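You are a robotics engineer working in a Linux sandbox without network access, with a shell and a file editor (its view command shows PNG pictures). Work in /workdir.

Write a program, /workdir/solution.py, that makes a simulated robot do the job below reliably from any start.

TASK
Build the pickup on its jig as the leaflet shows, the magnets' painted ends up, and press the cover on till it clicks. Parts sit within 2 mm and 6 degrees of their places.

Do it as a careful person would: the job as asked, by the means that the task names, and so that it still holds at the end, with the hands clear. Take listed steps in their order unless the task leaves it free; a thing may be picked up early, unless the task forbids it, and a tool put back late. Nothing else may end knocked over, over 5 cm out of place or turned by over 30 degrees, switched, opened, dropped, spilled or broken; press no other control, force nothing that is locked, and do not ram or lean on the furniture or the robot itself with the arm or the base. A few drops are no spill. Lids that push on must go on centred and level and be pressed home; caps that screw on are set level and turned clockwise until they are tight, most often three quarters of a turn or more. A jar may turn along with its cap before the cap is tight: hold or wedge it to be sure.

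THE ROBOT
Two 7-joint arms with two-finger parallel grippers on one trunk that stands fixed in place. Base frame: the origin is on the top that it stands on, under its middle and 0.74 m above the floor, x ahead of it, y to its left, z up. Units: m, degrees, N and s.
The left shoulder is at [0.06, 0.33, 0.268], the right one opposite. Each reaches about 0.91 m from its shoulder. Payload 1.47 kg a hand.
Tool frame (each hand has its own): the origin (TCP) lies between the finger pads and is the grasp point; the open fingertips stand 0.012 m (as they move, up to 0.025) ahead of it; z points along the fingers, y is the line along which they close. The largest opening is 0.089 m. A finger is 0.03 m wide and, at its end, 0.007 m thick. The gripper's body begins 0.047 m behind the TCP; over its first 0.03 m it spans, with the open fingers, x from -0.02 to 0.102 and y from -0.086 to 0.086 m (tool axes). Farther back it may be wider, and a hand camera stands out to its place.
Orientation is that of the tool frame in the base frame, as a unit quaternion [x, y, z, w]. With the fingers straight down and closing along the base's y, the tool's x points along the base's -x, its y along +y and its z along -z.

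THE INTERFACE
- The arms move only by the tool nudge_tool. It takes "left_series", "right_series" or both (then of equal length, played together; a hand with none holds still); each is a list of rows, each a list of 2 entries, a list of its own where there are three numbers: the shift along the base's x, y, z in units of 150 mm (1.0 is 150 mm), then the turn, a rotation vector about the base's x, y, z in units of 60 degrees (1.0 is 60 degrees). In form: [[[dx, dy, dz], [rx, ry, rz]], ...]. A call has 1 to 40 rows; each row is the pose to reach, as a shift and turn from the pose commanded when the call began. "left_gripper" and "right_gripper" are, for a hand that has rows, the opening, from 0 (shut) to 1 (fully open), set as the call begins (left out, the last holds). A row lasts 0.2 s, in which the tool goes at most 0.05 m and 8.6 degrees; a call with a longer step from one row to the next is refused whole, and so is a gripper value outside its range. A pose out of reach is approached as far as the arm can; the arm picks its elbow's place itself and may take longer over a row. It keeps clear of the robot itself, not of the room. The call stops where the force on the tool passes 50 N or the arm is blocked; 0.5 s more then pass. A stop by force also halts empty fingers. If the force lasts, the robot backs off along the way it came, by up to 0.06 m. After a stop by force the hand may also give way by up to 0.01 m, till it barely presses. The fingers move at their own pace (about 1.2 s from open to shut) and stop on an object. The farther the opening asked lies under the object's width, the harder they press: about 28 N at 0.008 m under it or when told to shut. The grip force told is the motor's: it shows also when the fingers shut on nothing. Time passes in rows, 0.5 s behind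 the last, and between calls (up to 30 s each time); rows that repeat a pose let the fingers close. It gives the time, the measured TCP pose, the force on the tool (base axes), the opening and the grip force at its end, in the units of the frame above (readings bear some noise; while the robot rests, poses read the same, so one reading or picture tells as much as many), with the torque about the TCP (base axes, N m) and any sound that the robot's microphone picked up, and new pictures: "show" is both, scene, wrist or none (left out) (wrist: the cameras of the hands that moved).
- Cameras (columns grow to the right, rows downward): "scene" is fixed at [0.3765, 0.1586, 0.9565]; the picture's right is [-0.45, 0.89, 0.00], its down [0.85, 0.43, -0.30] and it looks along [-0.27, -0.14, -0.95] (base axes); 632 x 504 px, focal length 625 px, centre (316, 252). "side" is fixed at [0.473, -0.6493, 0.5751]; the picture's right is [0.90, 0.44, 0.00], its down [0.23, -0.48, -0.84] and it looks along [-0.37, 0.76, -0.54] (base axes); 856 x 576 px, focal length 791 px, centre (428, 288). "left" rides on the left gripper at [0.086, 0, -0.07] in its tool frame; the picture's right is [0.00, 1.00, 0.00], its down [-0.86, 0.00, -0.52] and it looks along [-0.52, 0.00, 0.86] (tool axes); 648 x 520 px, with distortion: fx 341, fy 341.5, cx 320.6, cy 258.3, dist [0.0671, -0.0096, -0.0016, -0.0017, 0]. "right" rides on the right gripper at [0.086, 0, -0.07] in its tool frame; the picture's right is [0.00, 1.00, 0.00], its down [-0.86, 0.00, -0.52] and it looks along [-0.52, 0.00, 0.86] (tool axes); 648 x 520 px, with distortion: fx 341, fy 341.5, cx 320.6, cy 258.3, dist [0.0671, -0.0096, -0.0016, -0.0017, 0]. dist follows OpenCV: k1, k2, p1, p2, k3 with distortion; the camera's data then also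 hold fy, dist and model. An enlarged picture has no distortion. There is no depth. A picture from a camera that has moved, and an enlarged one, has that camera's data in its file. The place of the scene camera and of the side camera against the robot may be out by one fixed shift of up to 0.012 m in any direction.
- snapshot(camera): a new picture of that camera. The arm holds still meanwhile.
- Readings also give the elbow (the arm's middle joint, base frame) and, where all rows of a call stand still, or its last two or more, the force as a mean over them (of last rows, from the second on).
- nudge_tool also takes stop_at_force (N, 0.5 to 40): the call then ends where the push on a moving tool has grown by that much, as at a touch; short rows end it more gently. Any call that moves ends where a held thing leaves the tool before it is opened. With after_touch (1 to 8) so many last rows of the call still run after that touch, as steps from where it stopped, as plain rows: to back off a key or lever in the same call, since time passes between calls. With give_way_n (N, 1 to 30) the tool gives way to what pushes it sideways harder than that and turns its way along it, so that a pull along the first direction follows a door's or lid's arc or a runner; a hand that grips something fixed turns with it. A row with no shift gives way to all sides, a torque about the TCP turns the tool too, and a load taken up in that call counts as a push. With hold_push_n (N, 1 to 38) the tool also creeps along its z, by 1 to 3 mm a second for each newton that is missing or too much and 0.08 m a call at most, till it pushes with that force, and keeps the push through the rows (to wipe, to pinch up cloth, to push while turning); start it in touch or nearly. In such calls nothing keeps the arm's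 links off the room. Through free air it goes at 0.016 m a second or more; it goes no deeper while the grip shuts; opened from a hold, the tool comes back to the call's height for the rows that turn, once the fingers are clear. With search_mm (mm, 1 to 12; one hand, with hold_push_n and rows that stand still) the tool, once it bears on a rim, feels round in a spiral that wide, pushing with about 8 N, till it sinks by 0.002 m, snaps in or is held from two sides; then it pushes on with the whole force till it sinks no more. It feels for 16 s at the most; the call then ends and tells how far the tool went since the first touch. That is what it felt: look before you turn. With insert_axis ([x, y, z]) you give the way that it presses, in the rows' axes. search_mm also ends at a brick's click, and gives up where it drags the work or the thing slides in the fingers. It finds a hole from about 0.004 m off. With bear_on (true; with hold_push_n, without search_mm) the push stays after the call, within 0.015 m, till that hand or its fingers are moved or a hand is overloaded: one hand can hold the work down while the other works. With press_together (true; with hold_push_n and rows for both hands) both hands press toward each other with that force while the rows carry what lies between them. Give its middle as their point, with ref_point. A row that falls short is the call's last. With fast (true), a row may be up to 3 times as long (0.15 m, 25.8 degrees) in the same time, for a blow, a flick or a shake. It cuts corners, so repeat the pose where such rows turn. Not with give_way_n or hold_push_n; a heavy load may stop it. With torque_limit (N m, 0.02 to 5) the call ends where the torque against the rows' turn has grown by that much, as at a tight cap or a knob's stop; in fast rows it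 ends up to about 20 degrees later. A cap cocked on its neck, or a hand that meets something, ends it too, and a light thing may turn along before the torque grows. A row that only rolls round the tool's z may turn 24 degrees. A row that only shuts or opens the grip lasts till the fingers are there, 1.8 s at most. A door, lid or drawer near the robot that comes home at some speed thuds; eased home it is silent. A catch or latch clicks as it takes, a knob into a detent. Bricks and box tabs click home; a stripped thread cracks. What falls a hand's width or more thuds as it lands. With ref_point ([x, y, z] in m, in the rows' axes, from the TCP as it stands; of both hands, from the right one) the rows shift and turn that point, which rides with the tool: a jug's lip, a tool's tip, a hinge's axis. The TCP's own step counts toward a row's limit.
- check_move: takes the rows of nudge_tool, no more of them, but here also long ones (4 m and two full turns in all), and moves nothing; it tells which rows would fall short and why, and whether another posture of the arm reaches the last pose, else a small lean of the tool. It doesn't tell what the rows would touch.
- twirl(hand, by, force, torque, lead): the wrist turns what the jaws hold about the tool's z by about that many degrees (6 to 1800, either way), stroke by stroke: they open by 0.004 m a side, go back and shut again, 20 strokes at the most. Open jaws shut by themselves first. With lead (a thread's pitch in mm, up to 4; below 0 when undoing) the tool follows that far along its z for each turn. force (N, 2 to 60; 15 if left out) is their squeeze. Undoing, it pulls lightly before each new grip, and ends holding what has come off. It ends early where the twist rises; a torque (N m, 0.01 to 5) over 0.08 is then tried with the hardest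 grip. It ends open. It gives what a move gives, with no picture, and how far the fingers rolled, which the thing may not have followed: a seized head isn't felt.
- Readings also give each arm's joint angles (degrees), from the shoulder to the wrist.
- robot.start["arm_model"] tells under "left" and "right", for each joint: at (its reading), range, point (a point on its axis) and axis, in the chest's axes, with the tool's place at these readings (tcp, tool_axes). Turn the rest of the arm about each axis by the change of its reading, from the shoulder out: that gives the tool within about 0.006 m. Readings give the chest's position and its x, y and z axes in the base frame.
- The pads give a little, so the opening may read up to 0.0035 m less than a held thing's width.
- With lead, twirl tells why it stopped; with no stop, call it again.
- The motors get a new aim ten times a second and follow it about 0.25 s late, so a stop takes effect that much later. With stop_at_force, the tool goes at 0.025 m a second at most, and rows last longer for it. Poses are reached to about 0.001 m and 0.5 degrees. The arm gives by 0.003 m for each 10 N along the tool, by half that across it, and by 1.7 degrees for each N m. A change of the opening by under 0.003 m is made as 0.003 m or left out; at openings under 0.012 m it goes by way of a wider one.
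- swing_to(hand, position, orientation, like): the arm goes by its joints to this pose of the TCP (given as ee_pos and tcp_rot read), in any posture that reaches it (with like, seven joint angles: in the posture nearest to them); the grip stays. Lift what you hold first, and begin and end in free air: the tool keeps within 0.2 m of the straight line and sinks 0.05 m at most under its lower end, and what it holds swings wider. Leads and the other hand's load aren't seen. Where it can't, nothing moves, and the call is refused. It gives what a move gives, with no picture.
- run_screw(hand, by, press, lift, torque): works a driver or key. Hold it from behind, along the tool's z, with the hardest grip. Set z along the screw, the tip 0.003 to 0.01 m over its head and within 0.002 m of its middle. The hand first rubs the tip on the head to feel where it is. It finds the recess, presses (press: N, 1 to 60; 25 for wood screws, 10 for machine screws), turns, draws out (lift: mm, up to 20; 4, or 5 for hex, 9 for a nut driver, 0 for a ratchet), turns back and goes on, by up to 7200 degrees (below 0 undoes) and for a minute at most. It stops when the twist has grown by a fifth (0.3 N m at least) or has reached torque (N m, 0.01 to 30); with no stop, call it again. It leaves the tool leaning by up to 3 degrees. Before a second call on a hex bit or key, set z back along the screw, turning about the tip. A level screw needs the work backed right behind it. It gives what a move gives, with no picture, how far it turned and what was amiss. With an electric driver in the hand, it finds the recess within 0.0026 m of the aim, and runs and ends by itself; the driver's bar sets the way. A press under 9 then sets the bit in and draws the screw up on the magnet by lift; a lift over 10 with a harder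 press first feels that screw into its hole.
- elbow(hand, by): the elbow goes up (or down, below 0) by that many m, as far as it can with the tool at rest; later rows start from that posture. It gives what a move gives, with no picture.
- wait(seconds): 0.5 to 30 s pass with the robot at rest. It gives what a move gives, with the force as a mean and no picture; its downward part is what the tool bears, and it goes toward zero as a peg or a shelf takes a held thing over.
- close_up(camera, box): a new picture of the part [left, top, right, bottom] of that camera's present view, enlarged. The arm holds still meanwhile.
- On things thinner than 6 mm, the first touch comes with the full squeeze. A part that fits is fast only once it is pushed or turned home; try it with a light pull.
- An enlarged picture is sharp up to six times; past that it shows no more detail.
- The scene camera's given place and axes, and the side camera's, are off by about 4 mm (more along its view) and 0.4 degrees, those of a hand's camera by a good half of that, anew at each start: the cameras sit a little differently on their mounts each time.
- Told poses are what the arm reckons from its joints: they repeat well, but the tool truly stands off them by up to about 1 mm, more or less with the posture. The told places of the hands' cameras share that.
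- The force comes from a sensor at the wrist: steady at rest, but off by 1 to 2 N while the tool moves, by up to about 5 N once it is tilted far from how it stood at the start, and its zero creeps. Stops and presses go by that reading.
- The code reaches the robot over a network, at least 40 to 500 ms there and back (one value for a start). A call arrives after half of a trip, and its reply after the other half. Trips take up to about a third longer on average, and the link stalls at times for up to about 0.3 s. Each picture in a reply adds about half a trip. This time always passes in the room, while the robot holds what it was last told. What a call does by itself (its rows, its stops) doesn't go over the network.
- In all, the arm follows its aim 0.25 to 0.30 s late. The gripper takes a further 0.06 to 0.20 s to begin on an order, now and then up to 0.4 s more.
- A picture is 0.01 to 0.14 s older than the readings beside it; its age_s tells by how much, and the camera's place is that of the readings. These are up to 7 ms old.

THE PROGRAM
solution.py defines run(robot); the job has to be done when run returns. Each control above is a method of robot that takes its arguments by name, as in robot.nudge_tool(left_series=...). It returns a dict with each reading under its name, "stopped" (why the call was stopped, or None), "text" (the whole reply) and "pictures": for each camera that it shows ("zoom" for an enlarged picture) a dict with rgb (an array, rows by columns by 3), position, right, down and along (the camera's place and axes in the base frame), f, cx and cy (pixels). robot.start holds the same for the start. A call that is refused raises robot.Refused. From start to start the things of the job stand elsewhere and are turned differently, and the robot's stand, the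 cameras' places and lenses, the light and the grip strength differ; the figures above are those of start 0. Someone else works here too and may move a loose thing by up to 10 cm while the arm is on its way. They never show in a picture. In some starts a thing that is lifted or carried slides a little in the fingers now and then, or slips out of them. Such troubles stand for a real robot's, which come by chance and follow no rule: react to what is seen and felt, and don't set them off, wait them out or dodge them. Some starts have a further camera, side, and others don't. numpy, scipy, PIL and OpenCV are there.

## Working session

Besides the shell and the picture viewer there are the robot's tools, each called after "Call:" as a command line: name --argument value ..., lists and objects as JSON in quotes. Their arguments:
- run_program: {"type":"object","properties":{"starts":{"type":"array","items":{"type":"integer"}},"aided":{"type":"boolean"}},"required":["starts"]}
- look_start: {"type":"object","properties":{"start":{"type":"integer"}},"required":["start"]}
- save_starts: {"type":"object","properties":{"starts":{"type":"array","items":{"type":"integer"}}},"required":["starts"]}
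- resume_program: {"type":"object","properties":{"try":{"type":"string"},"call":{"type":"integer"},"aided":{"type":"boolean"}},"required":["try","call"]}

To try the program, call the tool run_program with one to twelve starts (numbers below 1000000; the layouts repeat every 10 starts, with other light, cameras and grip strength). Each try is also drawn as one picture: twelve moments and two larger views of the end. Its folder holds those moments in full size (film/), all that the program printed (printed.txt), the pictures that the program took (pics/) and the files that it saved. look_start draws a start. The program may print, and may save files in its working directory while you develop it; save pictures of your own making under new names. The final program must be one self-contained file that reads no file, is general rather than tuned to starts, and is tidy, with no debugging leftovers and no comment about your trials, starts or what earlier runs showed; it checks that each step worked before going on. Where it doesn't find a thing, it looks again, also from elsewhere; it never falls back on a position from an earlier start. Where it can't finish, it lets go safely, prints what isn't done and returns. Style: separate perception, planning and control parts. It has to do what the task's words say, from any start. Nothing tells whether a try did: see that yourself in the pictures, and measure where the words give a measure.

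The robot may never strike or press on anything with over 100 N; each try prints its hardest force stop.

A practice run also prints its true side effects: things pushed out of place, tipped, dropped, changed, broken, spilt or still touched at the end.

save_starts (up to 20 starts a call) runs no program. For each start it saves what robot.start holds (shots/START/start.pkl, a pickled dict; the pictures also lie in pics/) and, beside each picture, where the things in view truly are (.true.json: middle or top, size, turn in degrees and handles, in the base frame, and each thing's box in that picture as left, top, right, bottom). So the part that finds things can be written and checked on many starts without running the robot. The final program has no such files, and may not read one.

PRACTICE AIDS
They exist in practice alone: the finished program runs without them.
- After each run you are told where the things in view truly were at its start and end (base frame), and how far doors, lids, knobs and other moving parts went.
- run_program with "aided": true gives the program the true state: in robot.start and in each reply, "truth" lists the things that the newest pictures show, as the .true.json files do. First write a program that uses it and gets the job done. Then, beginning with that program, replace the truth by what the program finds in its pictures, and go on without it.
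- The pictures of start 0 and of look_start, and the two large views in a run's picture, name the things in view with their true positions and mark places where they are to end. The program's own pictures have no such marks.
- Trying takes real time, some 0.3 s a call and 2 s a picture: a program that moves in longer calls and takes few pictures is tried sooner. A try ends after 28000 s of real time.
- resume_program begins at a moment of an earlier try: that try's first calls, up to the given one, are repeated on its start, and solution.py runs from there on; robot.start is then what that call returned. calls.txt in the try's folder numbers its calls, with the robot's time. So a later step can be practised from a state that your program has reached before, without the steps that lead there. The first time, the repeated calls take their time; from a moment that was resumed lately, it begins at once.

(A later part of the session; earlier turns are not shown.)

```bash
cd /workdir && cat src/e_plan.py
```

```text
# ======================================================================================
# Planning: which hand takes a thing, how, in which posture and by which way
# ======================================================================================

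TRUNK = [Solid(circle(46), 0, 92), Solid(rectangle(186, 50, x=-22), 92, 112),
         Solid(circle(20), 0, 700, rigid((-15, 0, 110), spin("y", -14)))]
ARM_FEET = [Solid(circle(62, 60, y), 0, 12) for y in (-330, 330)]
# What the cameras don't look at stays out of bounds: the room beyond the bench, and the neighbours' places.
OUT_OF_BOUNDS = [Solid(rectangle(400, 3000, x=x), 0, 2000) for x in (-460, 810)]
OUT_OF_BOUNDS += [Solid(rectangle(3000, 800, y=y), 0, 300) for y in (-1060, 1060)]
OUT_OF_BOUNDS += [Solid(rectangle(3000, 400, y=y), 0, 2000) for y in (-1080, 1080)]
UNSEEN_ROWS = [Solid(rectangle(600, 3000, x=x), 0, 280) for x in (-400, 620)]  # where tall things may stand
PARKED = np.array([90.0, -30, 0, 40, 0, 110, 0])
AWKWARD_COST = 160.0  # above which a grasp is worth a closer look, or making room for
DETOUR_COST = 1000.0  # of a grasp that only serves to set a part down somewhere else
SWING_COST = 120.0  # of carrying a part high, by the joints, in place of straight and low
TRAVEL_FLOOR = 56.0  # no part of a hand that goes by the joints comes lower
LOW_FLOOR, SKIM = 17.0, 9.0  # a part that is carried low keeps so far over this height, and over all that is higher


def back_row(jig, leaflet):
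    """Whatever may stand along the back of the table, and wherever the leaflet may stand if it was not seen."""
    stand = LEAFLET.solids[0]
    unseen = [] if leaflet else [Solid(stand.outline, -400, 400, jig.pose @ rigid((0, 165, 0)) @ stand.pose)]
    return [Solid(rectangle(3000, 600, y=650), 0, 300, jig.pose)] + unseen


def is_tall(solid):
    return solid.high > 60


def other_hand(hand):
    return HANDS[1 - HANDS.index(hand)]


@cache
def finger_points(width, opening):
    """Points that fill the room that the fingertips take up as they close from an opening to a width."""
    across = np.linspace(width / 2, opening / 2 + 7, 4)
    blades = list(itertools.product(np.linspace(-15, 15, 11), across, (0, -6, -12, -19, -26)))
    bosses = list(itertools.product((-8, -3, 3, 8), [opening / 2 + 13], (-8, -14, -20, -26)))
    points = np.array(blades + bosses) + [0, 0, tip_reach(width)]
    return np.vstack([points, points * [1, -1, 1]])


def shortfall(value, wanted):
    return np.maximum(wanted - value, 0)


def spheres_apart(centres, radii, other_centres, other_radii):
    """The least gap between two sets of spheres, for each of a stack."""
    squares = ((centres ** 2).sum(2)[:, :, None] + (other_centres ** 2).sum(2)[:, None]
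               - 2 * centres @ other_centres.transpose(0, 2, 1))
    return (np.sqrt(np.maximum(squares, 0)) - radii[:, None] - other_radii).min((1, 2))


def between(start, goal, step):
    """Postures on the straight way from one to another."""
    return np.linspace(start, goal, int(np.abs(goal - start).max() / step) + 2)


def load_spheres(shape, grip, width):
    """Spheres, in the tool frame, that mark out a hand, its fingertips and the part between them."""
    tips = list(itertools.product((-15, 0, 15), (-width / 2 - 7, width / 2 + 7), tip_reach(width) - np.array([0, 15])))
    points = np.vstack([tips, carried(grip, shape.edges[::len(shape.edges) // 60 + 1, 0])])
    return np.vstack([hand_spheres(width), np.c_[points, np.zeros(len(points))]])


def bowed(start, goal, bow, long_way):
    """Tool poses on a bow from one pose to another, turning about the upright the short or the long way round."""
    turn, chord = goal[:3, :3] @ start[:3, :3].T, gap(start, goal)[:3]
    yaw = wrapped(2 * heading(Rotation.from_matrix(turn).as_quat()[[3, 2]]))
    tip = untwist(rigid(R=spin("z", -yaw) @ turn))
    yaw -= np.copysign(360, yaw) * long_way
    count = int(max(np.linalg.norm(chord) * (1 + 2 * abs(bow)) / 16, np.hypot(yaw, np.linalg.norm(tip)) / 6)) + 2
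    return np.array([rigid(start[:3, 3] + t * chord + 4 * t * (1 - t) * bow * np.cross(UP, chord),
                           spin("z", t * yaw) @ twist(t * tip)[:3, :3] @ start[:3, :3]) for t in np.linspace(0, 1, count)])


def skimming(way, load, room):
    """The poses of a way, each at the height at which a load just passes over what lies there."""
    centres, radii = np.array([carried(pose, load[:, :3]) for pose in way]), load[:, 3]
    floor = np.full(centres.shape[:2], LOW_FLOOR)
    for solid in room:
        heights = solid.corners[:, 2]
        if heights.max() > LOW_FLOOR and not is_tall(solid):
            over = solid.distance(centres * [1, 1, 0] + UP * heights.mean()) < radii + 12
            floor[over] = np.maximum(floor[over], heights.max())
    rises = (floor + SKIM + radii - centres[..., 2]).max(1)
    rises[[0, -1]] = np.maximum(rises[[0, -1]], 0)
    rows = np.arange(len(way))
    levels = (way[:, 2, 3] + rises - 8 * np.maximum(np.abs(rows - rows[:, None]) - 1, 0)).max(1)
    return [raised(pose, level - pose[2, 3]) for pose, level in zip(way, levels)]


def restings(thing):
    """Ways of setting a thing on the table at its place: the pose to let it go in, the pose it settles in, and a cost.

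    A long part that has fallen over is turned so far that it falls upright.
    """
    def lowered(pose):
        return raised(pose, -Thing(thing.shape, pose).corners[:, 2].min())

    level = flat(*thing.middle[:2], 0, heading(thing.pose[:3, 0]))
    if not thing.lies:
        return [(level, level, 0)]
    turned = [level @ flat(0, 0, 0, turn) for turn in range(0, 360, 45)]
    if not thing.roll:
        return [(pose, pose, 0) for pose in (lowered(pose @ inverse(level) @ thing.pose) for pose in turned)]
    tips = [(rigid(R=spin("x", -roll)), roll) for roll in (28, 38)]
    if thing.roll == 180:
        tips = [(rigid((44 * end, 0, 0), spin("y", end * pitch)) @ rigid((-44 * end, 0, 0)), pitch - 40) for end in (1, -1) for pitch in (66, 74)]
    return [(lowered(thing.pose), lowered(thing.pose), 200)] + [(lowered(pose @ tip), pose, cost) for pose in turned for tip, cost in tips]


@dataclass(eq=False)
class Option:
    """A pose in which a hand could do a piece of work, and the shift that takes it clear of the work."""
    hand: str
    tool: np.ndarray
    cost: float
    jaws: tuple = (40.0, 40.0)  # the openings between which the fingers move there
    way_out: tuple = (0, 0, 0)
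    thing: Thing = None
    grasp: Grasp = None
    hover: np.ndarray = None  # the pose above it at which the hand is free to travel
    posture: np.ndarray = None  # the arm's, while it hovers
    way: list = None  # the poses by which a part is carried there straight and low

    @property
    def close(self):
        return shifted(self.tool, self.way_out)


def viewpoints(centre, distance, yaws, mounts, slant=0.0):
    """Options for looking at a point past the fingers, best at some slant from straight above."""
    options = []
    for hand, yaw, lean in itertools.product(HANDS, yaws, (-16, -34, 2, -48, 14)):
        R = fingers_down(yaw, lean)
        eye = centre - distance * R @ spin("y", -16) @ UP
        options.append(Option(hand, rigid(eye - R @ mounts[hand][:3, 3], R), 1.5 * abs(abs(lean + 16) - slant)))
    return options


class Planner:
    """Ranks poses and postures by their distance from the robot itself, its limits and the room, and finds ways."""

    def __init__(self, start):
        self.arms = {hand: Arm(start, hand) for hand in HANDS}
        self.columns = np.vstack([arm.column for arm in self.arms.values()])
        self.chance = np.random.default_rng(0)
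        self.shunned = []  # options that came to nothing
        self.refused = {hand: [] for hand in HANDS}  # postures by or to which the robot would not go

    def keep_off(self, centres, radii):
        """How far each of a stack of sets of spheres is from the arms' columns."""
        return spheres_apart(centres, radii, self.columns[None, :, :3], self.columns[:, 3])

    def slanted(self, tool, shift, opening):
        """A shift upwards, slanted in the plane of the pads as far as the hand needs to get past the columns."""
        guard, across = guard_spheres(opening), tool[:3, 1]
        nearest = min(self.arms.values(), key=lambda arm: np.linalg.norm(arm.shoulder - tool[:3, 3]))
        outward = unit((tool[:3, 3] - nearest.shoulder) * [1, 1, 0])
        for slant in np.linspace(0, 0.6, 7):
            way = shift + slant * np.linalg.norm(shift) * (outward - across * (across @ outward))
            keep_off = self.keep_off(carried(tool, guard[:, :3]) + np.linspace(0, way, 8)[:, None], guard[:, 3])
            if keep_off.min() > min(keep_off[0] - 0.5, 8):
                break
        return way

    def hovering(self, tool, opening):
        """The pose above a tool pose at which the hand is free to travel."""
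        spheres = np.vstack([hand_spheres(40.0), LOAD_SPHERE])
        rise = max(TRAVEL_FLOOR + 10 - (carried(tool, spheres[:, :3])[:, 2] - spheres[:, 3]).min(), 0)
        return shifted(tool, self.slanted(tool, UP * rise, opening))

    def hand_cost(self, tool, jaws, room):
        """The cost of a tool pose's nearness to things; infinite if the hand would touch one."""
        tips, spheres = carried(tool, finger_points(*jaws)), hand_spheres(jaws[1])
        centres, radii = carried(tool, spheres[:, :3]), spheres[:, 3]
        guard = guard_spheres(jaws[1])
        keep_off = self.keep_off(carried(tool, guard[None, :, :3]), guard[:, 3])[0]
        if keep_off < 1.5 or tips[:, 2].min() < 0.2:
            return np.inf
        finger_room, hand_room = 99.0, (centres[:, 2] - radii).min()
        for solid in room + TRUNK:
            distance = solid.distance(tool[:3, 3])
            if distance < 70:
                finger_room = min(finger_room, solid.distance(tips).min())
            if distance < 200:
                hand_room = min(hand_room, (solid.distance(centres) - radii).min())
            if finger_room < 0.2 or hand_room < 0:
                return np.inf
        return 1.5 * shortfall(finger_room, 5) ** 2 + 2 * shortfall(hand_room, 15) + 0.6 * shortfall(keep_off, 13) ** 2

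    def robot_room(self, hand, centres, radii, link, idle):
        """How near each of a stack of arms comes to itself, to the other arm in the posture idle, and to the trunk."""
        own = np.min([spheres_apart(centres[:, link == k], radii[link == k], centres[:, link <= k - 3], radii[link <= k - 3])
                      for k in (5, 6, 7)], 0)
        centres, radii = centres[:, link >= 3], radii[link >= 3]
        other = spheres_apart(centres, radii, *self.arms[other_hand(hand)].spheres(idle, 40.0)[:2])
        trunk = np.min([(solid.distance(centres) - radii).min(1) for solid in TRUNK], 0)
        return np.column_stack([own, other, trunk])

    def posture_costs(self, hand, postures, opening, room):
        arm = self.arms[hand]
        centres, radii, link = arm.spheres(postures, opening)
        robot = self.robot_room(hand, centres, radii, link, PARKED).min(1)
        centres, radii = centres[:, (link >= 2) & (link < 7)], radii[(link >= 2) & (link < 7)]
        lowest = (centres[..., 2] - radii).min(1)
        clear = np.min([lowest] + [(solid.distance(centres) - radii).min(1) - 16 * is_tall(solid)
                                   for solid in room if solid.high > lowest.min() - 50], 0)
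        margin, shoulder, elbow, wrist = arm.margin(postures), postures[:, 1], postures[:, 3], np.abs(postures[:, 5])
        costs = (0.03 * shortfall(robot, 50) ** 2 + 0.04 * shortfall(clear, 50) ** 2 + 0.1 * shortfall(margin, 25) ** 2
                 + 0.05 * shortfall(shoulder, -70) ** 2 + 0.05 * shortfall(elbow, 65) ** 2 + 0.05 * shortfall(wrist, 25) ** 2
                 + 0.04 * np.abs(postures[:, [2, 4]]).sum(1))
        return np.where((robot > 3) & (clear > 8) & (margin > 3) & (elbow > 32), costs, np.inf)

    def ranked(self, options, now, room):
        """Yields the options that the robot can take up, each with a posture, the cheaper ones first.

        now: the present posture of each arm; a long way from there counts against an option.
        """
        order, unknown = itertools.count(), 16  # what is put on an option's cost till its posture is known
        queue = [(option.cost + unknown, next(order), False, option) for option in options]
        heapq.heapify(queue)
        while queue:
            _, _, is_clear, option = heapq.heappop(queue)
            if option.posture is not None:
                yield from filter(None, [self.confirmed(option, room)])
            elif not is_clear:
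                cost = option.cost + self.hand_cost(option.tool, option.jaws, room) + 40 * self.failures_like(option)
                if np.isfinite(cost):
                    heapq.heappush(queue, (cost + unknown, next(order), True, replace(option, cost=cost)))
            else:
                for cost, posture in self.best_postures(option, now[option.hand], room):
                    heapq.heappush(queue, (cost, next(order), True, replace(option, cost=cost, posture=posture)))

    def confirmed(self, option, room):
        """An option with the pose and the posture in which the arm hovers above it; None if it can't go down from there."""
        opening = option.jaws[1]
        if option.thing and option.thing.corners[:, 2].min() < 3:
            option = replace(option, way_out=self.slanted(option.tool, option.thing.way_out, opening))
        hover = self.hovering(option.close, opening)
        postures = [self.arms[option.hand].follow(option.posture, pose) for pose in (option.tool, hover)]
        if any(posture is None for posture in postures):
            return None
        cost = (sum(self.hand_cost(pose, option.jaws, room) for pose in [option.tool, *np.linspace(option.close, hover, 4)])
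                + self.posture_costs(option.hand, np.array(postures), opening, room).sum())
        return replace(option, hover=hover, posture=postures[1]) if np.isfinite(cost) else None

    def failures_like(self, option):
        gaps = [gap(failed.tool, option.tool) for failed in self.shunned if failed.hand == option.hand]
        return sum(np.linalg.norm(way[:3]) < 25 and np.linalg.norm(way[3:]) < 20 for way in gaps)

    def refusals_near(self, hand, postures):
        return sum((np.abs(postures - refused).max(1) < 12 for refused in self.refused[hand]), np.zeros(len(postures)))

    def best_postures(self, option, now, room):
        """Yields (cost, posture) for a few unlike postures that reach an option's pose."""
        postures = self.arms[option.hand].postures(option.tool, 6.0)
        if len(postures):
            way = np.abs(postures - now)
            costs = option.cost + 0.015 * way.sum(1) + 0.1 * shortfall(150, way[:, 0]) + 12 * (way.max(1) > 35)
            costs += self.posture_costs(option.hand, postures, option.jaws[1], room) + 30 * self.refusals_near(option.hand, postures)
            costs += sum(80 * (np.abs(postures - failed.posture).max(1) < 30) for failed in self.shunned if failed.hand == option.hand)
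            for _ in range(3):
                best = costs.argmin()
                if np.isfinite(costs[best]):
                    yield costs[best], postures[best]
                costs[np.abs(postures - postures[best]).max(1) < 40] = np.inf

    def carrying(self, start, posture, options, load, room, ceiling=DETOUR_COST):
        """The cheapest of some options to which a hand can carry its load straight and low, with that way; or None."""
        options = [replace(option, cost=option.cost + self.hand_cost(option.tool, option.jaws, room) + 40 * self.failures_like(option)
                           + 0.05 * np.linalg.norm(gap(start, option.tool)[3:])) for option in options]
        best = Option(None, None, ceiling)
        for option in sorted(options, key=lambda option: option.cost)[:8]:
            for bow, long_way in ((0, False), (0.15, False), (-0.15, False), (0, True), (0.35, False), (-0.35, False)):
                cost = option.cost + 80 * abs(bow) + 25 * long_way
                if cost + 15 < best.cost:
                    way = skimming(bowed(start, option.close, bow, long_way), load, room)
                    cost += self.way_cost(option, posture, way, room)
                    best = replace(option, cost=cost, way=way) if cost < best.cost else best
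        return best if best.way else None

    def way_cost(self, option, posture, way, room):
        """The cost of the postures that an arm drifts through on a way to an option; infinite if it can't follow."""
        postures = []
        for pose in way[:-1:2] + [way[-1], option.tool]:
            posture = self.arms[option.hand].follow(posture, pose)
            if posture is None:
                return np.inf
            postures.append(posture)
        leeway = self.leeway(option.hand, np.array(postures), option.jaws[1], room, PARKED)[:, :-1]
        costs = self.posture_costs(option.hand, np.array(postures), option.jaws[1], room)
        cost = costs[-1] + 0.3 * costs.max() + 8 * shortfall(self.arms[option.hand].margin(np.array(postures)).min(), 10)
        return cost if (leeway >= np.minimum(leeway[[0, -1]].min(0) - 2, 15)).all() else np.inf

    def elbow_room(self, points, solids):
        """How far some points are from some solids, and from where the robot's own parts hinder a hand."""
        return min(self.keep_off(points[None], np.full(len(points), 70.0))[0], *(solid.distance(points).min() - 80 for solid in TRUNK),
                   *(solid.distance(points).min() for solid in solids))

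    def resting_places(self, pick, grip, room):
        """Yields options for setting a held thing down: where it was, and on the bare table near there."""
        def option(release, rest, cost):
            jaws = pick.jaws[0], max(pick.jaws[1], 50 * (pick.thing.roll == 180))
            return Option(pick.hand, raised(release, 1) @ inverse(grip), cost, jaws, UP * 22, rest)

        yield option(pick.thing.pose, pick.thing, 400)
        for (release, rest, cost), distance, direction in itertools.product(restings(pick.thing), (30, 60, 90), range(0, 360, 30)):
            shift = distance * level_direction(direction)
            rest = Thing(pick.thing.shape, shifted(rest, shift))
            free = self.elbow_room(rest.corners, room)
            if free > 3:
                if rest.lies:
                    tool, wanted = next(rest.grasps())
                    cost += min(self.hand_cost(tool, wanted.jaws, room), 100)
                yield option(shifted(release, shift), rest, cost + distance / 5 + 3 * shortfall(free, 30))

    def dragging(self, thing, room):
        """Options for setting the shut fingertips on a thing, and the shift that draws it out into the open."""
        points = thing.edges[:, 0]
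        in_the_way = [solid for solid in room if solid.corners[:, 2].max() > points[:, 2].min() + 3]
        shift = max((32 * level_direction(direction) for direction in range(0, 360, 15)), key=lambda shift: sum(
            min(self.elbow_room(points + share * shift, in_the_way), 30) / share for share in (0.15, 0.3, 0.6, 1)))
        points = points[np.abs((points - thing.middle) @ thing.pose[:3, 0]) < 22]
        top = points[points[:, 2] > points[:, 2].max() - 1].mean(0) + 4 * unit(shift) + 1.5 * UP
        tips = [grasp(top, 0.0, fingers_down(yaw, lean), 15 * np.sign(lean), cost=40 * (lean != 0) + leaning_cost(lean))
                for yaw in range(0, 360, 20) for lean in (0, -15, 15, -30, 30, -42, 42)]
        return [Option(hand, tip.tool, tip.cost + self.hand_cost(shifted(tip.tool, shift), (0.0, 0.0), room), (0.0, 0.0), UP * 22)
                for tip in tips for hand in HANDS], shift

    def leeway(self, hand, postures, opening, room, idle):
        """For each posture: the room to the robot's own parts, to each tall thing, and to the floor of travel."""
        centres, radii, link = self.arms[hand].spheres(postures, opening, loaded=True)
        moving, guard = link >= 2, guard_spheres(opening)
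        return np.column_stack([self.robot_room(hand, centres, radii, link, idle),
                                self.keep_off(self.arms[hand].on_tool(postures, guard[:, :3]), guard[:, 3]),
                                *[(solid.distance(centres[:, moving]) - radii[moving]).min(1) for solid in filter(is_tall, room)],
                                (centres[:, moving, 2] - radii[moving]).min(1) - TRAVEL_FLOOR])

    def route(self, hand, start, goal, opening, room, idle, berth):
        """Postures that lead from one to another by straight joint moves with a wide berth, or None."""
        ends = self.leeway(hand, np.array([start, goal]), opening, room, idle).min(0)
        wanted = np.minimum(ends - 2, berth * np.r_[25, 100, 35, np.full(len(ends) - 4, 25), 0])

        def clear_share(a, b):
            postures = between(a, b, 2.5)
            clear = (self.leeway(hand, postures, opening, room, idle) >= wanted).all(1)
            for refused in self.refused[hand]:
                clear &= np.abs(postures - refused).max(1) >= min(15, 0.7 * np.abs([start, goal] - refused).max(1).min())
            return 1.0 if clear.all() else max(clear.argmin() - 1, 0) / len(clear)

        path = [start, goal] if clear_share(start, goal) == 1 else self.explore(hand, start, goal, clear_share)
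        if path is None:
            return None
        route = [start]
        while len(path) > 1:
            farthest = next(k for k in range(len(path) - 1, 0, -1) if k == 1 or clear_share(path[0], path[k]) == 1)
            route.append(path[farthest])
            path = path[farthest:]
        return [leg for a, b in zip(route, route[1:]) for leg in self.legs(hand, a, b)]

    def explore(self, hand, start, goal, clear_share):
        """Grows a tree of clear moves from either end until the two meet."""
        limits = self.arms[hand].limits + [8, -8]
        trees = [[[start]], [[goal]]]

        def grow(tree, towards):
            branch = min(tree, key=lambda path: np.abs(path[-1] - towards)[:6].sum())
            share = clear_share(branch[-1], towards)
            tree.append(branch + [branch[-1] + share * (towards - branch[-1])])
            return tree[-1], share == 1

        for turn in range(300):
            centre = start + self.chance.random() * (goal - start)
            sample = np.clip(centre + self.chance.normal(0, 20 + turn / 4, 7), *limits.T)
            ours, _ = grow(trees[turn % 2], sample)
            theirs, met = grow(trees[1 - turn % 2], ours[-1])
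            if met:
                return (ours + theirs[-2::-1])[::-1 if turn % 2 else 1]
        return None

    def legs(self, hand, start, goal):
        """A joint move cut into pieces, in each of which the tool keeps near a straight line."""
        for count in range(1, 9):
            postures = np.linspace(start, goal, 2 * count + 1)
            points = self.arms[hand].frames(postures)[1][:, 7]
            bulge = np.linalg.norm(points[1::2] - (points[:-1:2] + points[2::2]) / 2, axis=1)
            if bulge.max() < 60 and np.abs(goal - start)[:6].max() < 90 * count:
                break
        return list(postures[2::2])
```

```bash
cd /workdir && cat src/b_models.py
```

```text
# ======================================================================================
# Models: what the things look like and how they can be held
# ======================================================================================

# Directions in log-colour space in which a thing differs from what lies round it.
ANY, BRIGHT, DARK = np.zeros(3), unit([1, 1, 1]), unit([-1, -1, -1])
BLUE, RED, WOOD = unit([-1, 0, 1]), unit([1, -1, 0]), unit([1, 0, -1])
COPPER = np.array([RED, BRIGHT])  # either, as it may catch the light


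def edge_samples(points, tangents, left_faces, right_faces, tone):
    """Rows of (point, tangent, normals of the two faces that meet there, tone, other tone).

    A sample shows where just one of its faces looks at the camera.
    """
    return np.stack(np.broadcast_arrays(points, tangents, left_faces, right_faces, *np.broadcast_to(tone, (2, 3))), 1)


def rim(outline, z, tone, spacing, kind="top"):
    """Samples round an outline: the skyline of a 'top', the near side of a 'foot', or 'all' of it.

    'head' and 'heel' are the upper and the lower border of a band on a wall.
    """
    sides = np.roll(outline, -1, 0) - outline
    lengths = np.linalg.norm(sides, axis=1)
    ends, count = np.cumsum(lengths), int(lengths.sum() / spacing)
    way = (np.arange(count) + 0.5) * ends[-1] / count
    i = np.searchsorted(ends, way)
    points = outline[i] + sides[i] * (1 - (ends[i] - way) / lengths[i])[:, None]
    tangents = np.c_[unit(sides[i]), np.zeros(count)]
    wall = np.cross(tangents, UP)
    faces = {"top": (UP, wall), "foot": (wall, -UP), "all": (UP, -UP), "head": (0 * wall, wall), "heel": (wall, 0 * wall)}[kind]
    return edge_samples(np.c_[points, np.full(count, z)], tangents, *faces, tone)


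def flanks(outline, heights, tone):
    """Samples on the upright edges of a prism."""
    walls = np.c_[wall_normals(outline), np.zeros(len(outline))]
    return np.vstack([edge_samples(np.c_[outline, np.full(len(outline), z)], UP, np.roll(walls, 1, 0), walls, tone)
                      for z in heights])


def hole(radius, x, z, tone, spacing=1.2, kind="top"):
    return rim(circle(radius, x, corners=32)[::-1], z, tone, spacing, kind)


def moved_edges(edges, T):
    moved = edges.copy()
    moved[:, :4] = edges[:, :4] @ T[:3, :3].T
    moved[:, 0] += T[:3, 3]
    return moved


def tip_reach(opening):
    """How far the fingertips stand ahead of the TCP."""
    return np.sqrt(55.0 ** 2 - (opening / 2 - 9) ** 2) - 30


@dataclass(eq=False)
class Grasp:
    tool: np.ndarray  # the tool's pose in the thing's frame
    width: float  # between the fingers
    cost: float
    sink: float = 0.0  # how much deeper the fingertips may go, to touch what the thing lies on

    @property
    def jaws(self):
        """The openings of the fingers while they hold the thing and while they go round it."""
        return self.width, self.width + (7 if self.width < 10 else 10)


def grasp(point, width, R, offset=0.0, inset=0.0, cost=0.0, sink=0.0):
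    """The grasp that brings a point of the thing to a spot of the pads, offset from their middle, inset from their end."""
    return Grasp(rigid(point - R @ [offset, 0, tip_reach(width) - inset], R), width, cost, sink)


def leaning_cost(lean):
    return (0.8 if lean > 0 else 0.4) * abs(lean) + 0.08 * max(abs(lean) - 30, 0) ** 2


def bar_grasps(width, y, levels, aside, sink=0.0):
    """Grasps across a long part, at its middle or some way aside, with the fingertips at one of the levels."""
    return [grasp(np.array([x, y, level]), width, fingers_down(facing, lean), 9 * np.sign(lean),
                  cost=8 * rank + 1.5 * leaning_cost(lean) + 16 * (x != 0), sink=sink)
            for rank, level in enumerate(levels) for x in (0, -aside, aside)
            for facing in (0, 180) for lean in (0, -12, 12, -24, 24, -36, -45)]


def end_grasps(length, level):
    """Grasps on a long part from end to end."""
    return [grasp(UP * level, length, fingers_down(facing, lean), 9 * np.sign(lean), cost=60 + 1.5 * leaning_cost(lean))
            for facing in (90, -90) for lean in (0, -12, 12, -24, 24, -36)]


def righting_grasps(length):
    """Grasps from end to end, for turning a long part upright that lies on its side."""
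    return [grasp(np.array([0, depth, 4.2]), length, axes_from((0, 1, 0), UP), -15, cost=20 - 4 * depth) for depth in (5, 3)]


def overturning_grasps(width):
    """Grasps across a long part near an end, for turning it upright when it lies on its top."""
    return [grasp(np.array([end * x, 0, z]), width, axes_from(UP, (end, 0, 0)) @ spin("y", -lean), -15, cost=24 - lean)
            for end in (1, -1) for x, z, lean in ((12, 0.5, 24), (14, 3.5, 17))]


def pin_grasps(width, top):
    """Grasps on the top of a standing pin."""
    upright = [(7, 0, offset, cost) for offset, cost in ((0, 0), (-8, 5), (8, 5), (-12, 14), (12, 14))]
    leaning = [(depth, lean, offset * np.sign(lean), cost + leaning_cost(lean)) for lean in (-15, 15, -27, 27, -40, -50)
               for depth, offset, cost in ((7, 11, 5), (7, 14, 22), (6, 3, 18), (4, 12, 45), (6, -5, 28), (5.5, -11, 40))]
    return [grasp(UP * (top - depth), width, fingers_down(0, lean), offset, cost=cost)
            for depth, lean, offset, cost in upright + leaning]


def lying_grasps(width, top):
    """Grasps on a pin that lies with its x axis down: across its top end, or in ways that only serve to move it."""
    down, depth = fingers_down(0, -90), 2.6
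    ways = [(width, turn, 30) for turn in (0, 180)] + [(top, turn + skew, 40 + abs(skew)) for turn in (90, -90) for skew in (0, -10, 10, -20, 20)]
    spots = [(0, offset) for offset in (0, -8, 8, -13, 13)]
    spots += [(lean, 15 * np.sign(lean) - depth * np.sin(np.radians(lean))) for lean in (-15, 15, -28, 28, -42, 42)]
    return [grasp(UP * (top - 3.5), width, down, -11.5, depth, sink=5)] + [
        grasp(UP * top / 2, span, down @ spin("z", turn) @ spin("y", -lean), offset, depth * np.cos(np.radians(lean)),
              cost + abs(offset) + leaning_cost(lean), 5) for span, turn, cost in ways for lean, offset in spots]


@dataclass(eq=False)
class Shape:
    """A kind of thing. Its frame has x along its length, z up and its origin in its foot."""
    name: str
    tone: np.ndarray
    level: float  # the height of its plainest edges
    solids: list
    edges: np.ndarray
    turns: tuple = (0,)  # turns about z that leave it looking the same
    grasps: list = field(default_factory=list)
    lying_grasps: list = field(default_factory=list)
    proof: float = 0.55  # the support that tells it from look-alikes
    toppled: dict = field(default_factory=dict)  # the turns about x in which it can lie, with the edges that show then

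    @property
    def height(self):
        return max(solid.high for solid in self.solids)


@dataclass(eq=False)
class Thing:
    shape: Shape
    pose: np.ndarray
    support: float = 1.0  # the share of its edges in sight that the pictures bore out
    sight: float = 1.0  # the share of its edges that were in sight

    @property
    def merit(self):
        return self.support * np.sqrt(self.sight)

    @property
    def solids(self):
        return [solid.placed(self.pose) for solid in self.shape.solids]

    @property
    def edges(self):
        return moved_edges(self.shape.toppled[self.roll] if self.roll else self.shape.edges, self.pose)

    @property
    def blinds(self):
        """The solids that hide its own edges; one sees into a thing that lies on its top."""
        return [] if self.roll == 180 else self.solids

    @property
    def roll(self):
        """The turn about x of the way of resting that is nearest to its pose."""
        return max((0, *self.shape.toppled), key=lambda roll: spin("x", roll)[2] @ self.pose[2, :3])

    @property
    def middle(self):
        return carried(self.pose, UP * self.shape.height / 2)

    @property
    def cap(self):
        return carried(self.pose, UP * self.shape.level)

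    @property
    def tilt(self):
        return angle_between(self.pose[:3, 2], UP)

    @property
    def lies(self):
        return self.tilt > 45

    @property
    def corners(self):
        return np.vstack([solid.corners for solid in self.solids])

    @property
    def way_out(self):
        """The shift that takes fingers that are round it clear of it."""
        return 34 * UP if self.lies else 22 * self.pose[:3, 2]

    def grasps(self):
        """Yields (tool pose, grasp) for all ways of taking it."""
        if self.lies:
            yield from ((self.pose @ g.tool, g) for g in self.shape.lying_grasps)
        else:
            yield from ((self.pose @ flat(0, 0, 0, turn) @ g.tool, g) for g in self.shape.grasps for turn in self.shape.turns)


PIN_X, PIN_TOP, POLE_X, POLE_RADIUS = 39.0, 38.0, (np.arange(6) - 2.5) * 10.45, 3.1
PEDESTAL_TOP, PLATE_THICKNESS, BOBBIN_HEIGHT, COVER_SEAT = 27.4, 1.6, 15.0, 31.3
FLANGE = np.array([[20, -19], [44, -5], [44, 5], [36, 11], [-36, 11], [-44, 5], [-44, -5], [-20, -19]], float)


def jig_shape():
    base, pedestal = rectangle(130, 80), rectangle(87.6, 16.5, y=-1.5)
    solids = [Solid(base, 0, 17.8), Solid(pedestal, 17.8, PEDESTAL_TOP)]
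    edges = [rim(base, 17.6, BLUE, 4), rim(base, 0, BLUE, 4, "foot"), rim(rectangle(128.4, 79.6), 17.6, BRIGHT, 4, "foot"),
             rim(pedestal, PEDESTAL_TOP, ANY, 3), rim(pedestal, PEDESTAL_TOP - 0.2, BRIGHT, 3, "foot")]
    for s in (-1, 1):
        post, pin = circle(2, 17 * s, 14.6), circle(1.5, PIN_X * s)
        solids += [Solid(post, 17.8, 30.8), Solid(pin, PEDESTAL_TOP, PIN_TOP - 2)]
        edges += [rim(circle(1.55, 17 * s, 14.6), 30.6, WOOD, 0.6), flanks(post, np.linspace(21, 30, 8), WOOD),
                  flanks(pin, np.linspace(31, 35, 4), ANY)]
    return Shape("jig", BLUE, 17.6, solids, np.vstack(edges))


def plate_shape():
    top = PLATE_THICKNESS
    edges = [rim(FLANGE, top, COPPER, 1.5), rim(FLANGE, 0, COPPER, 1.5, "foot")]
    edges += [hole(1.9, PIN_X * s, top, COPPER, 0.8) for s in (-1, 1)]
    # Where it lies flat on something, only the corners of leaning fingers get hold of its edges.
    flush = [grasp(np.array([x, -4, 1.2]), 30.0, fingers_down(facing, lean), 15 * np.sign(lean), cost=50 + abs(x) + leaning_cost(lean), sink=5)
             for x in (0, -13, 13) for facing in (0, 180) for lean in (-18, 18, -32)]
    return Shape("base plate", COPPER, top, [Solid(FLANGE, 0, top)], np.vstack(edges),
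                 grasps=bar_grasps(30.0, -4, [-1.5], 7, sink=0.6) + flush, proof=0.8)


def bobbin_shape():
    top = rounded(67, 16, 7.99)
    edges = [rim(FLANGE, 2, DARK, 1.5), rim(FLANGE, 0, DARK, 1.5, "foot"), rim(top, BOBBIN_HEIGHT, DARK, 2.5)]
    edges += [hole(3.3, x, BOBBIN_HEIGHT, BRIGHT, kind="all") for x in POLE_X]
    edges += [hole(1.9, PIN_X * s, 2, ANY, 0.8) for s in (-1, 1)]
    coil = rounded(63, 13.5, 6.7)
    side = np.vstack([rim(coil, 13.25, RED, 3, "head"), rim(coil, 1.75, RED, 3, "heel"), flanks(coil, np.arange(3.5, 12), RED),
                      rim(FLANGE, 2, DARK, 2.5), rim(FLANGE, 0, DARK, 2, "foot"), rim(top, BOBBIN_HEIGHT, DARK, 2.5)])
    return Shape("bobbin", DARK, 2.0, [Solid(FLANGE, 0, 2), Solid(coil, 2, 13), Solid(top, 13, BOBBIN_HEIGHT)], np.vstack(edges),
                 grasps=bar_grasps(16.0, 0, [7, 10], 14) + end_grasps(67.0, 10.5),
                 lying_grasps=righting_grasps(67.0), toppled={-103: side})


def cover_shape():
    body = rounded(71.5, 20, 8)
    ears = np.array([[42.5, -4], [44, -2.5], [44, 2.5], [42.5, 4], [35, 5], [-35, 5], [-42.5, 4], [-44, 2.5],
                     [-44, -2.5], [-42.5, -4], [-35, -5], [35, -5]], float)
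    skyline = [rim(body, 13.3, BRIGHT, 2), rim(body, 0, BRIGHT, 2.5, "foot")]
    edges = skyline + [rim(ears, 1.5, BRIGHT, 1.2)]
    edges += [hole(3.45, x, 14, BRIGHT, 0.8) for x in POLE_X] + [hole(1.9, PIN_X * s, 1.5, BRIGHT, 0.8) for s in (-1, 1)]
    tips = np.vstack([rim(ears, 1.5, BRIGHT, 0.8), rim(ears, 0, BRIGHT, 0.8, "foot")])
    skyline += [tips[np.abs(tips[:, 0, 0]) > 37], flanks(body, np.arange(2, 13), BRIGHT)]
    inside = [hole(3.45, x, 13.3, BRIGHT, 1.5, "all") for x in POLE_X] + [rim(rounded(68.7, 17.2, 6.6)[::-1], 0, BRIGHT, 1.5, "foot")]
    inside += [hole(1.9, PIN_X * s, 0, BRIGHT, 1.0, "foot") for s in (-1, 1)]
    return Shape("cover", BRIGHT, 14.0, [Solid(body, 0, 14), Solid(ears, 0, 1.5)], np.vstack(edges), (0, 180),
                 bar_grasps(19.7, 0, [6, 9.7], 14) + end_grasps(71.3, 8.5), righting_grasps(71.3) + overturning_grasps(19.7),
                 0.75, {-90: np.vstack(skyline), 180: np.vstack(skyline + inside)})


def magnet_shape(name, tone, length):
    body, cap = circle(POLE_RADIUS, corners=32), circle(POLE_RADIUS + 0.05, corners=32)
    edges = [rim(body, length - 0.45, tone, 0.6), rim(cap, length - 3.25, tone, 0.6, "foot"),
             flanks(cap, np.linspace(length - 3.0, length - 0.8, 5), tone),
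             flanks(body, np.arange(1, length - 4, 1.0), ANY), rim(body, 0.2, ANY, 0.9, "foot")]
    return Shape(name, tone, length - 1.4, [Solid(circle(POLE_RADIUS, corners=12), 0, length)], np.vstack(edges),
                 tuple(range(0, 360, 15)), pin_grasps(6.3, length), lying_grasps(6.3, length))


def slab_shape(name, length, width, height, holes=(), grasps=()):
    outline = rounded(length, width, 4)
    edges = [rim(outline, height - 0.5, WOOD, 3), rim(outline, 0, WOOD, 3, "foot")]
    edges += [hole(3.6, x, height, BRIGHT, 2) for x in holes]
    return Shape(name, WOOD, height, [Solid(outline, 0, height)], np.vstack(edges), (0, 180), list(grasps))


JIG, PLATE, BOBBIN, COVER = jig_shape(), plate_shape(), bobbin_shape(), cover_shape()
RED_MAGNET, BLUE_MAGNET = magnet_shape("red magnet", RED, 22.0), magnet_shape("blue magnet", BLUE, 19.0)
MAGNETS = (RED_MAGNET, BLUE_MAGNET)
RACK_HOLES, RACK_FLOOR = (np.arange(6) - 2.5) * 24, 10.0
RACK = slab_shape("rack", 160, 50, 17, RACK_HOLES, bar_grasps(50.0, 0, [7], 60))
BOARD = slab_shape("board", 120, 190, 9)


def touches(shape):
    """Ways of pressing on the middle of a part with the fingertips; on the cover they straddle the magnets."""
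    opening = 10.0 if shape is COVER else 0.0
    turns, sides = (shape.turns, (0, -4, 4)) if shape in MAGNETS else ((0, 180), (0,))
    return [grasp(UP * shape.height + side * level_direction(turn + 90), opening, fingers_down(turn, lean), 15 * np.sign(lean),
                  cost=abs(side) + 30 * (lean != 0) + leaning_cost(lean))
            for turn in turns for side in sides for lean in (0, -12, 12, -24, 24, -36)]


def leaflet_shape():
    """The leaflet leans back, towards +y, from its foot line."""
    back = rigid(R=spin("x", 54))
    face = rectangle(420, 328, y=164)
    stand = Solid(np.array([[0, 0], [200, 0], [193, 265]], float), -212, 212, rigid(R=spin("z", 90) @ spin("x", 90)))
    edges = moved_edges(rim(face, 0, BRIGHT, 5, "all"), back)
    return Shape("leaflet", BRIGHT, 2.0, [stand], edges[edges[:, 0, 2] < 120])


LEAFLET = leaflet_shape()


def finger_shape(opening):
    """The two fingers in the tool frame, with the lines that bound them as the hand's camera sees them."""
    w, tip = opening / 2, tip_reach(opening)
    lines = [((16, 7, -14), (16, 7, -4)), ((14.8, 6.4, -1.2), (14.8, 2.7, -1.2)), ((11, 0, -2.3), (-11, 0, -2.3)),
             ((-13.8, 0, -6), (-13.8, 0, -30)), ((8.5, 13.8, -28), (8.5, 13.8, -13)), ((7, 13.1, -10.8), (7, 9.5, -10.8))]
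    solids, edges = [], []
    for s in (-1, 1):
        solids += [Solid(rectangle(31, 7, y=s * (w + 3.5)), tip - 46, tip),
                   Solid(rectangle(17, 7, y=s * (w + 10.5)), tip - 46, tip - 9),
                   Solid(rectangle(40, 40, y=s * (w + 24)), tip - 90, tip - 36)]
        for line in lines:
            start, end = ((np.array(line) + [0, w, tip]) * [1, s, 1])[::-s]
            edges.append(edge_samples(np.linspace(start, end, 12), unit(end - start), UP, -UP, DARK))
    return Shape("fingers", DARK, tip, solids, np.vstack(edges))


@dataclass(eq=False)
class Step:
    """A part and its seat in the jig's frame. Lifts are heights of the part above its seat."""
    name: str
    shape: Shape
    seat: np.ndarray
    mouth: float  # the lift at which it meets what it goes on or into
    caught: float  # under this lift it is surely on or in
    aim: float  # the lift down to which the hand takes it


BOBBIN_SEAT = PEDESTAL_TOP + PLATE_THICKNESS
POLES = [(2, RED_MAGNET), (3, RED_MAGNET), (1, BLUE_MAGNET), (4, BLUE_MAGNET), (0, BLUE_MAGNET), (5, BLUE_MAGNET)]
STEPS = [Step("base plate", PLATE, flat(0, 0, PEDESTAL_TOP, 0), PIN_TOP - PEDESTAL_TOP, 7.0, -0.5),
         Step("bobbin", BOBBIN, flat(0, 0, BOBBIN_SEAT, 0), PIN_TOP - BOBBIN_SEAT, 4.0, -0.5),
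         *[Step(f"{shape.name} in hole {i + 1}", shape, flat(POLE_X[i], 0, BOBBIN_SEAT, 0), BOBBIN_HEIGHT, 10.5, 7.0)
           for i, shape in POLES],
         Step("cover", COVER, flat(0, 0, COVER_SEAT, 0), BOBBIN_SEAT + RED_MAGNET.height - COVER_SEAT, 4.0, 0.0)]


@cache
def assembly_shape(count, unproven):
    """The jig with the parts of the first so many steps on it; so many more may be there and hide them."""
    solids = JIG.solids + [solid.placed(step.seat) for step in STEPS[:count + unproven] for solid in step.shape.solids]
    edges = [JIG.edges] + [moved_edges(step.shape.edges, step.seat) for step in STEPS[:count]]
    return replace(JIG, solids=solids, edges=np.vstack(edges))
```

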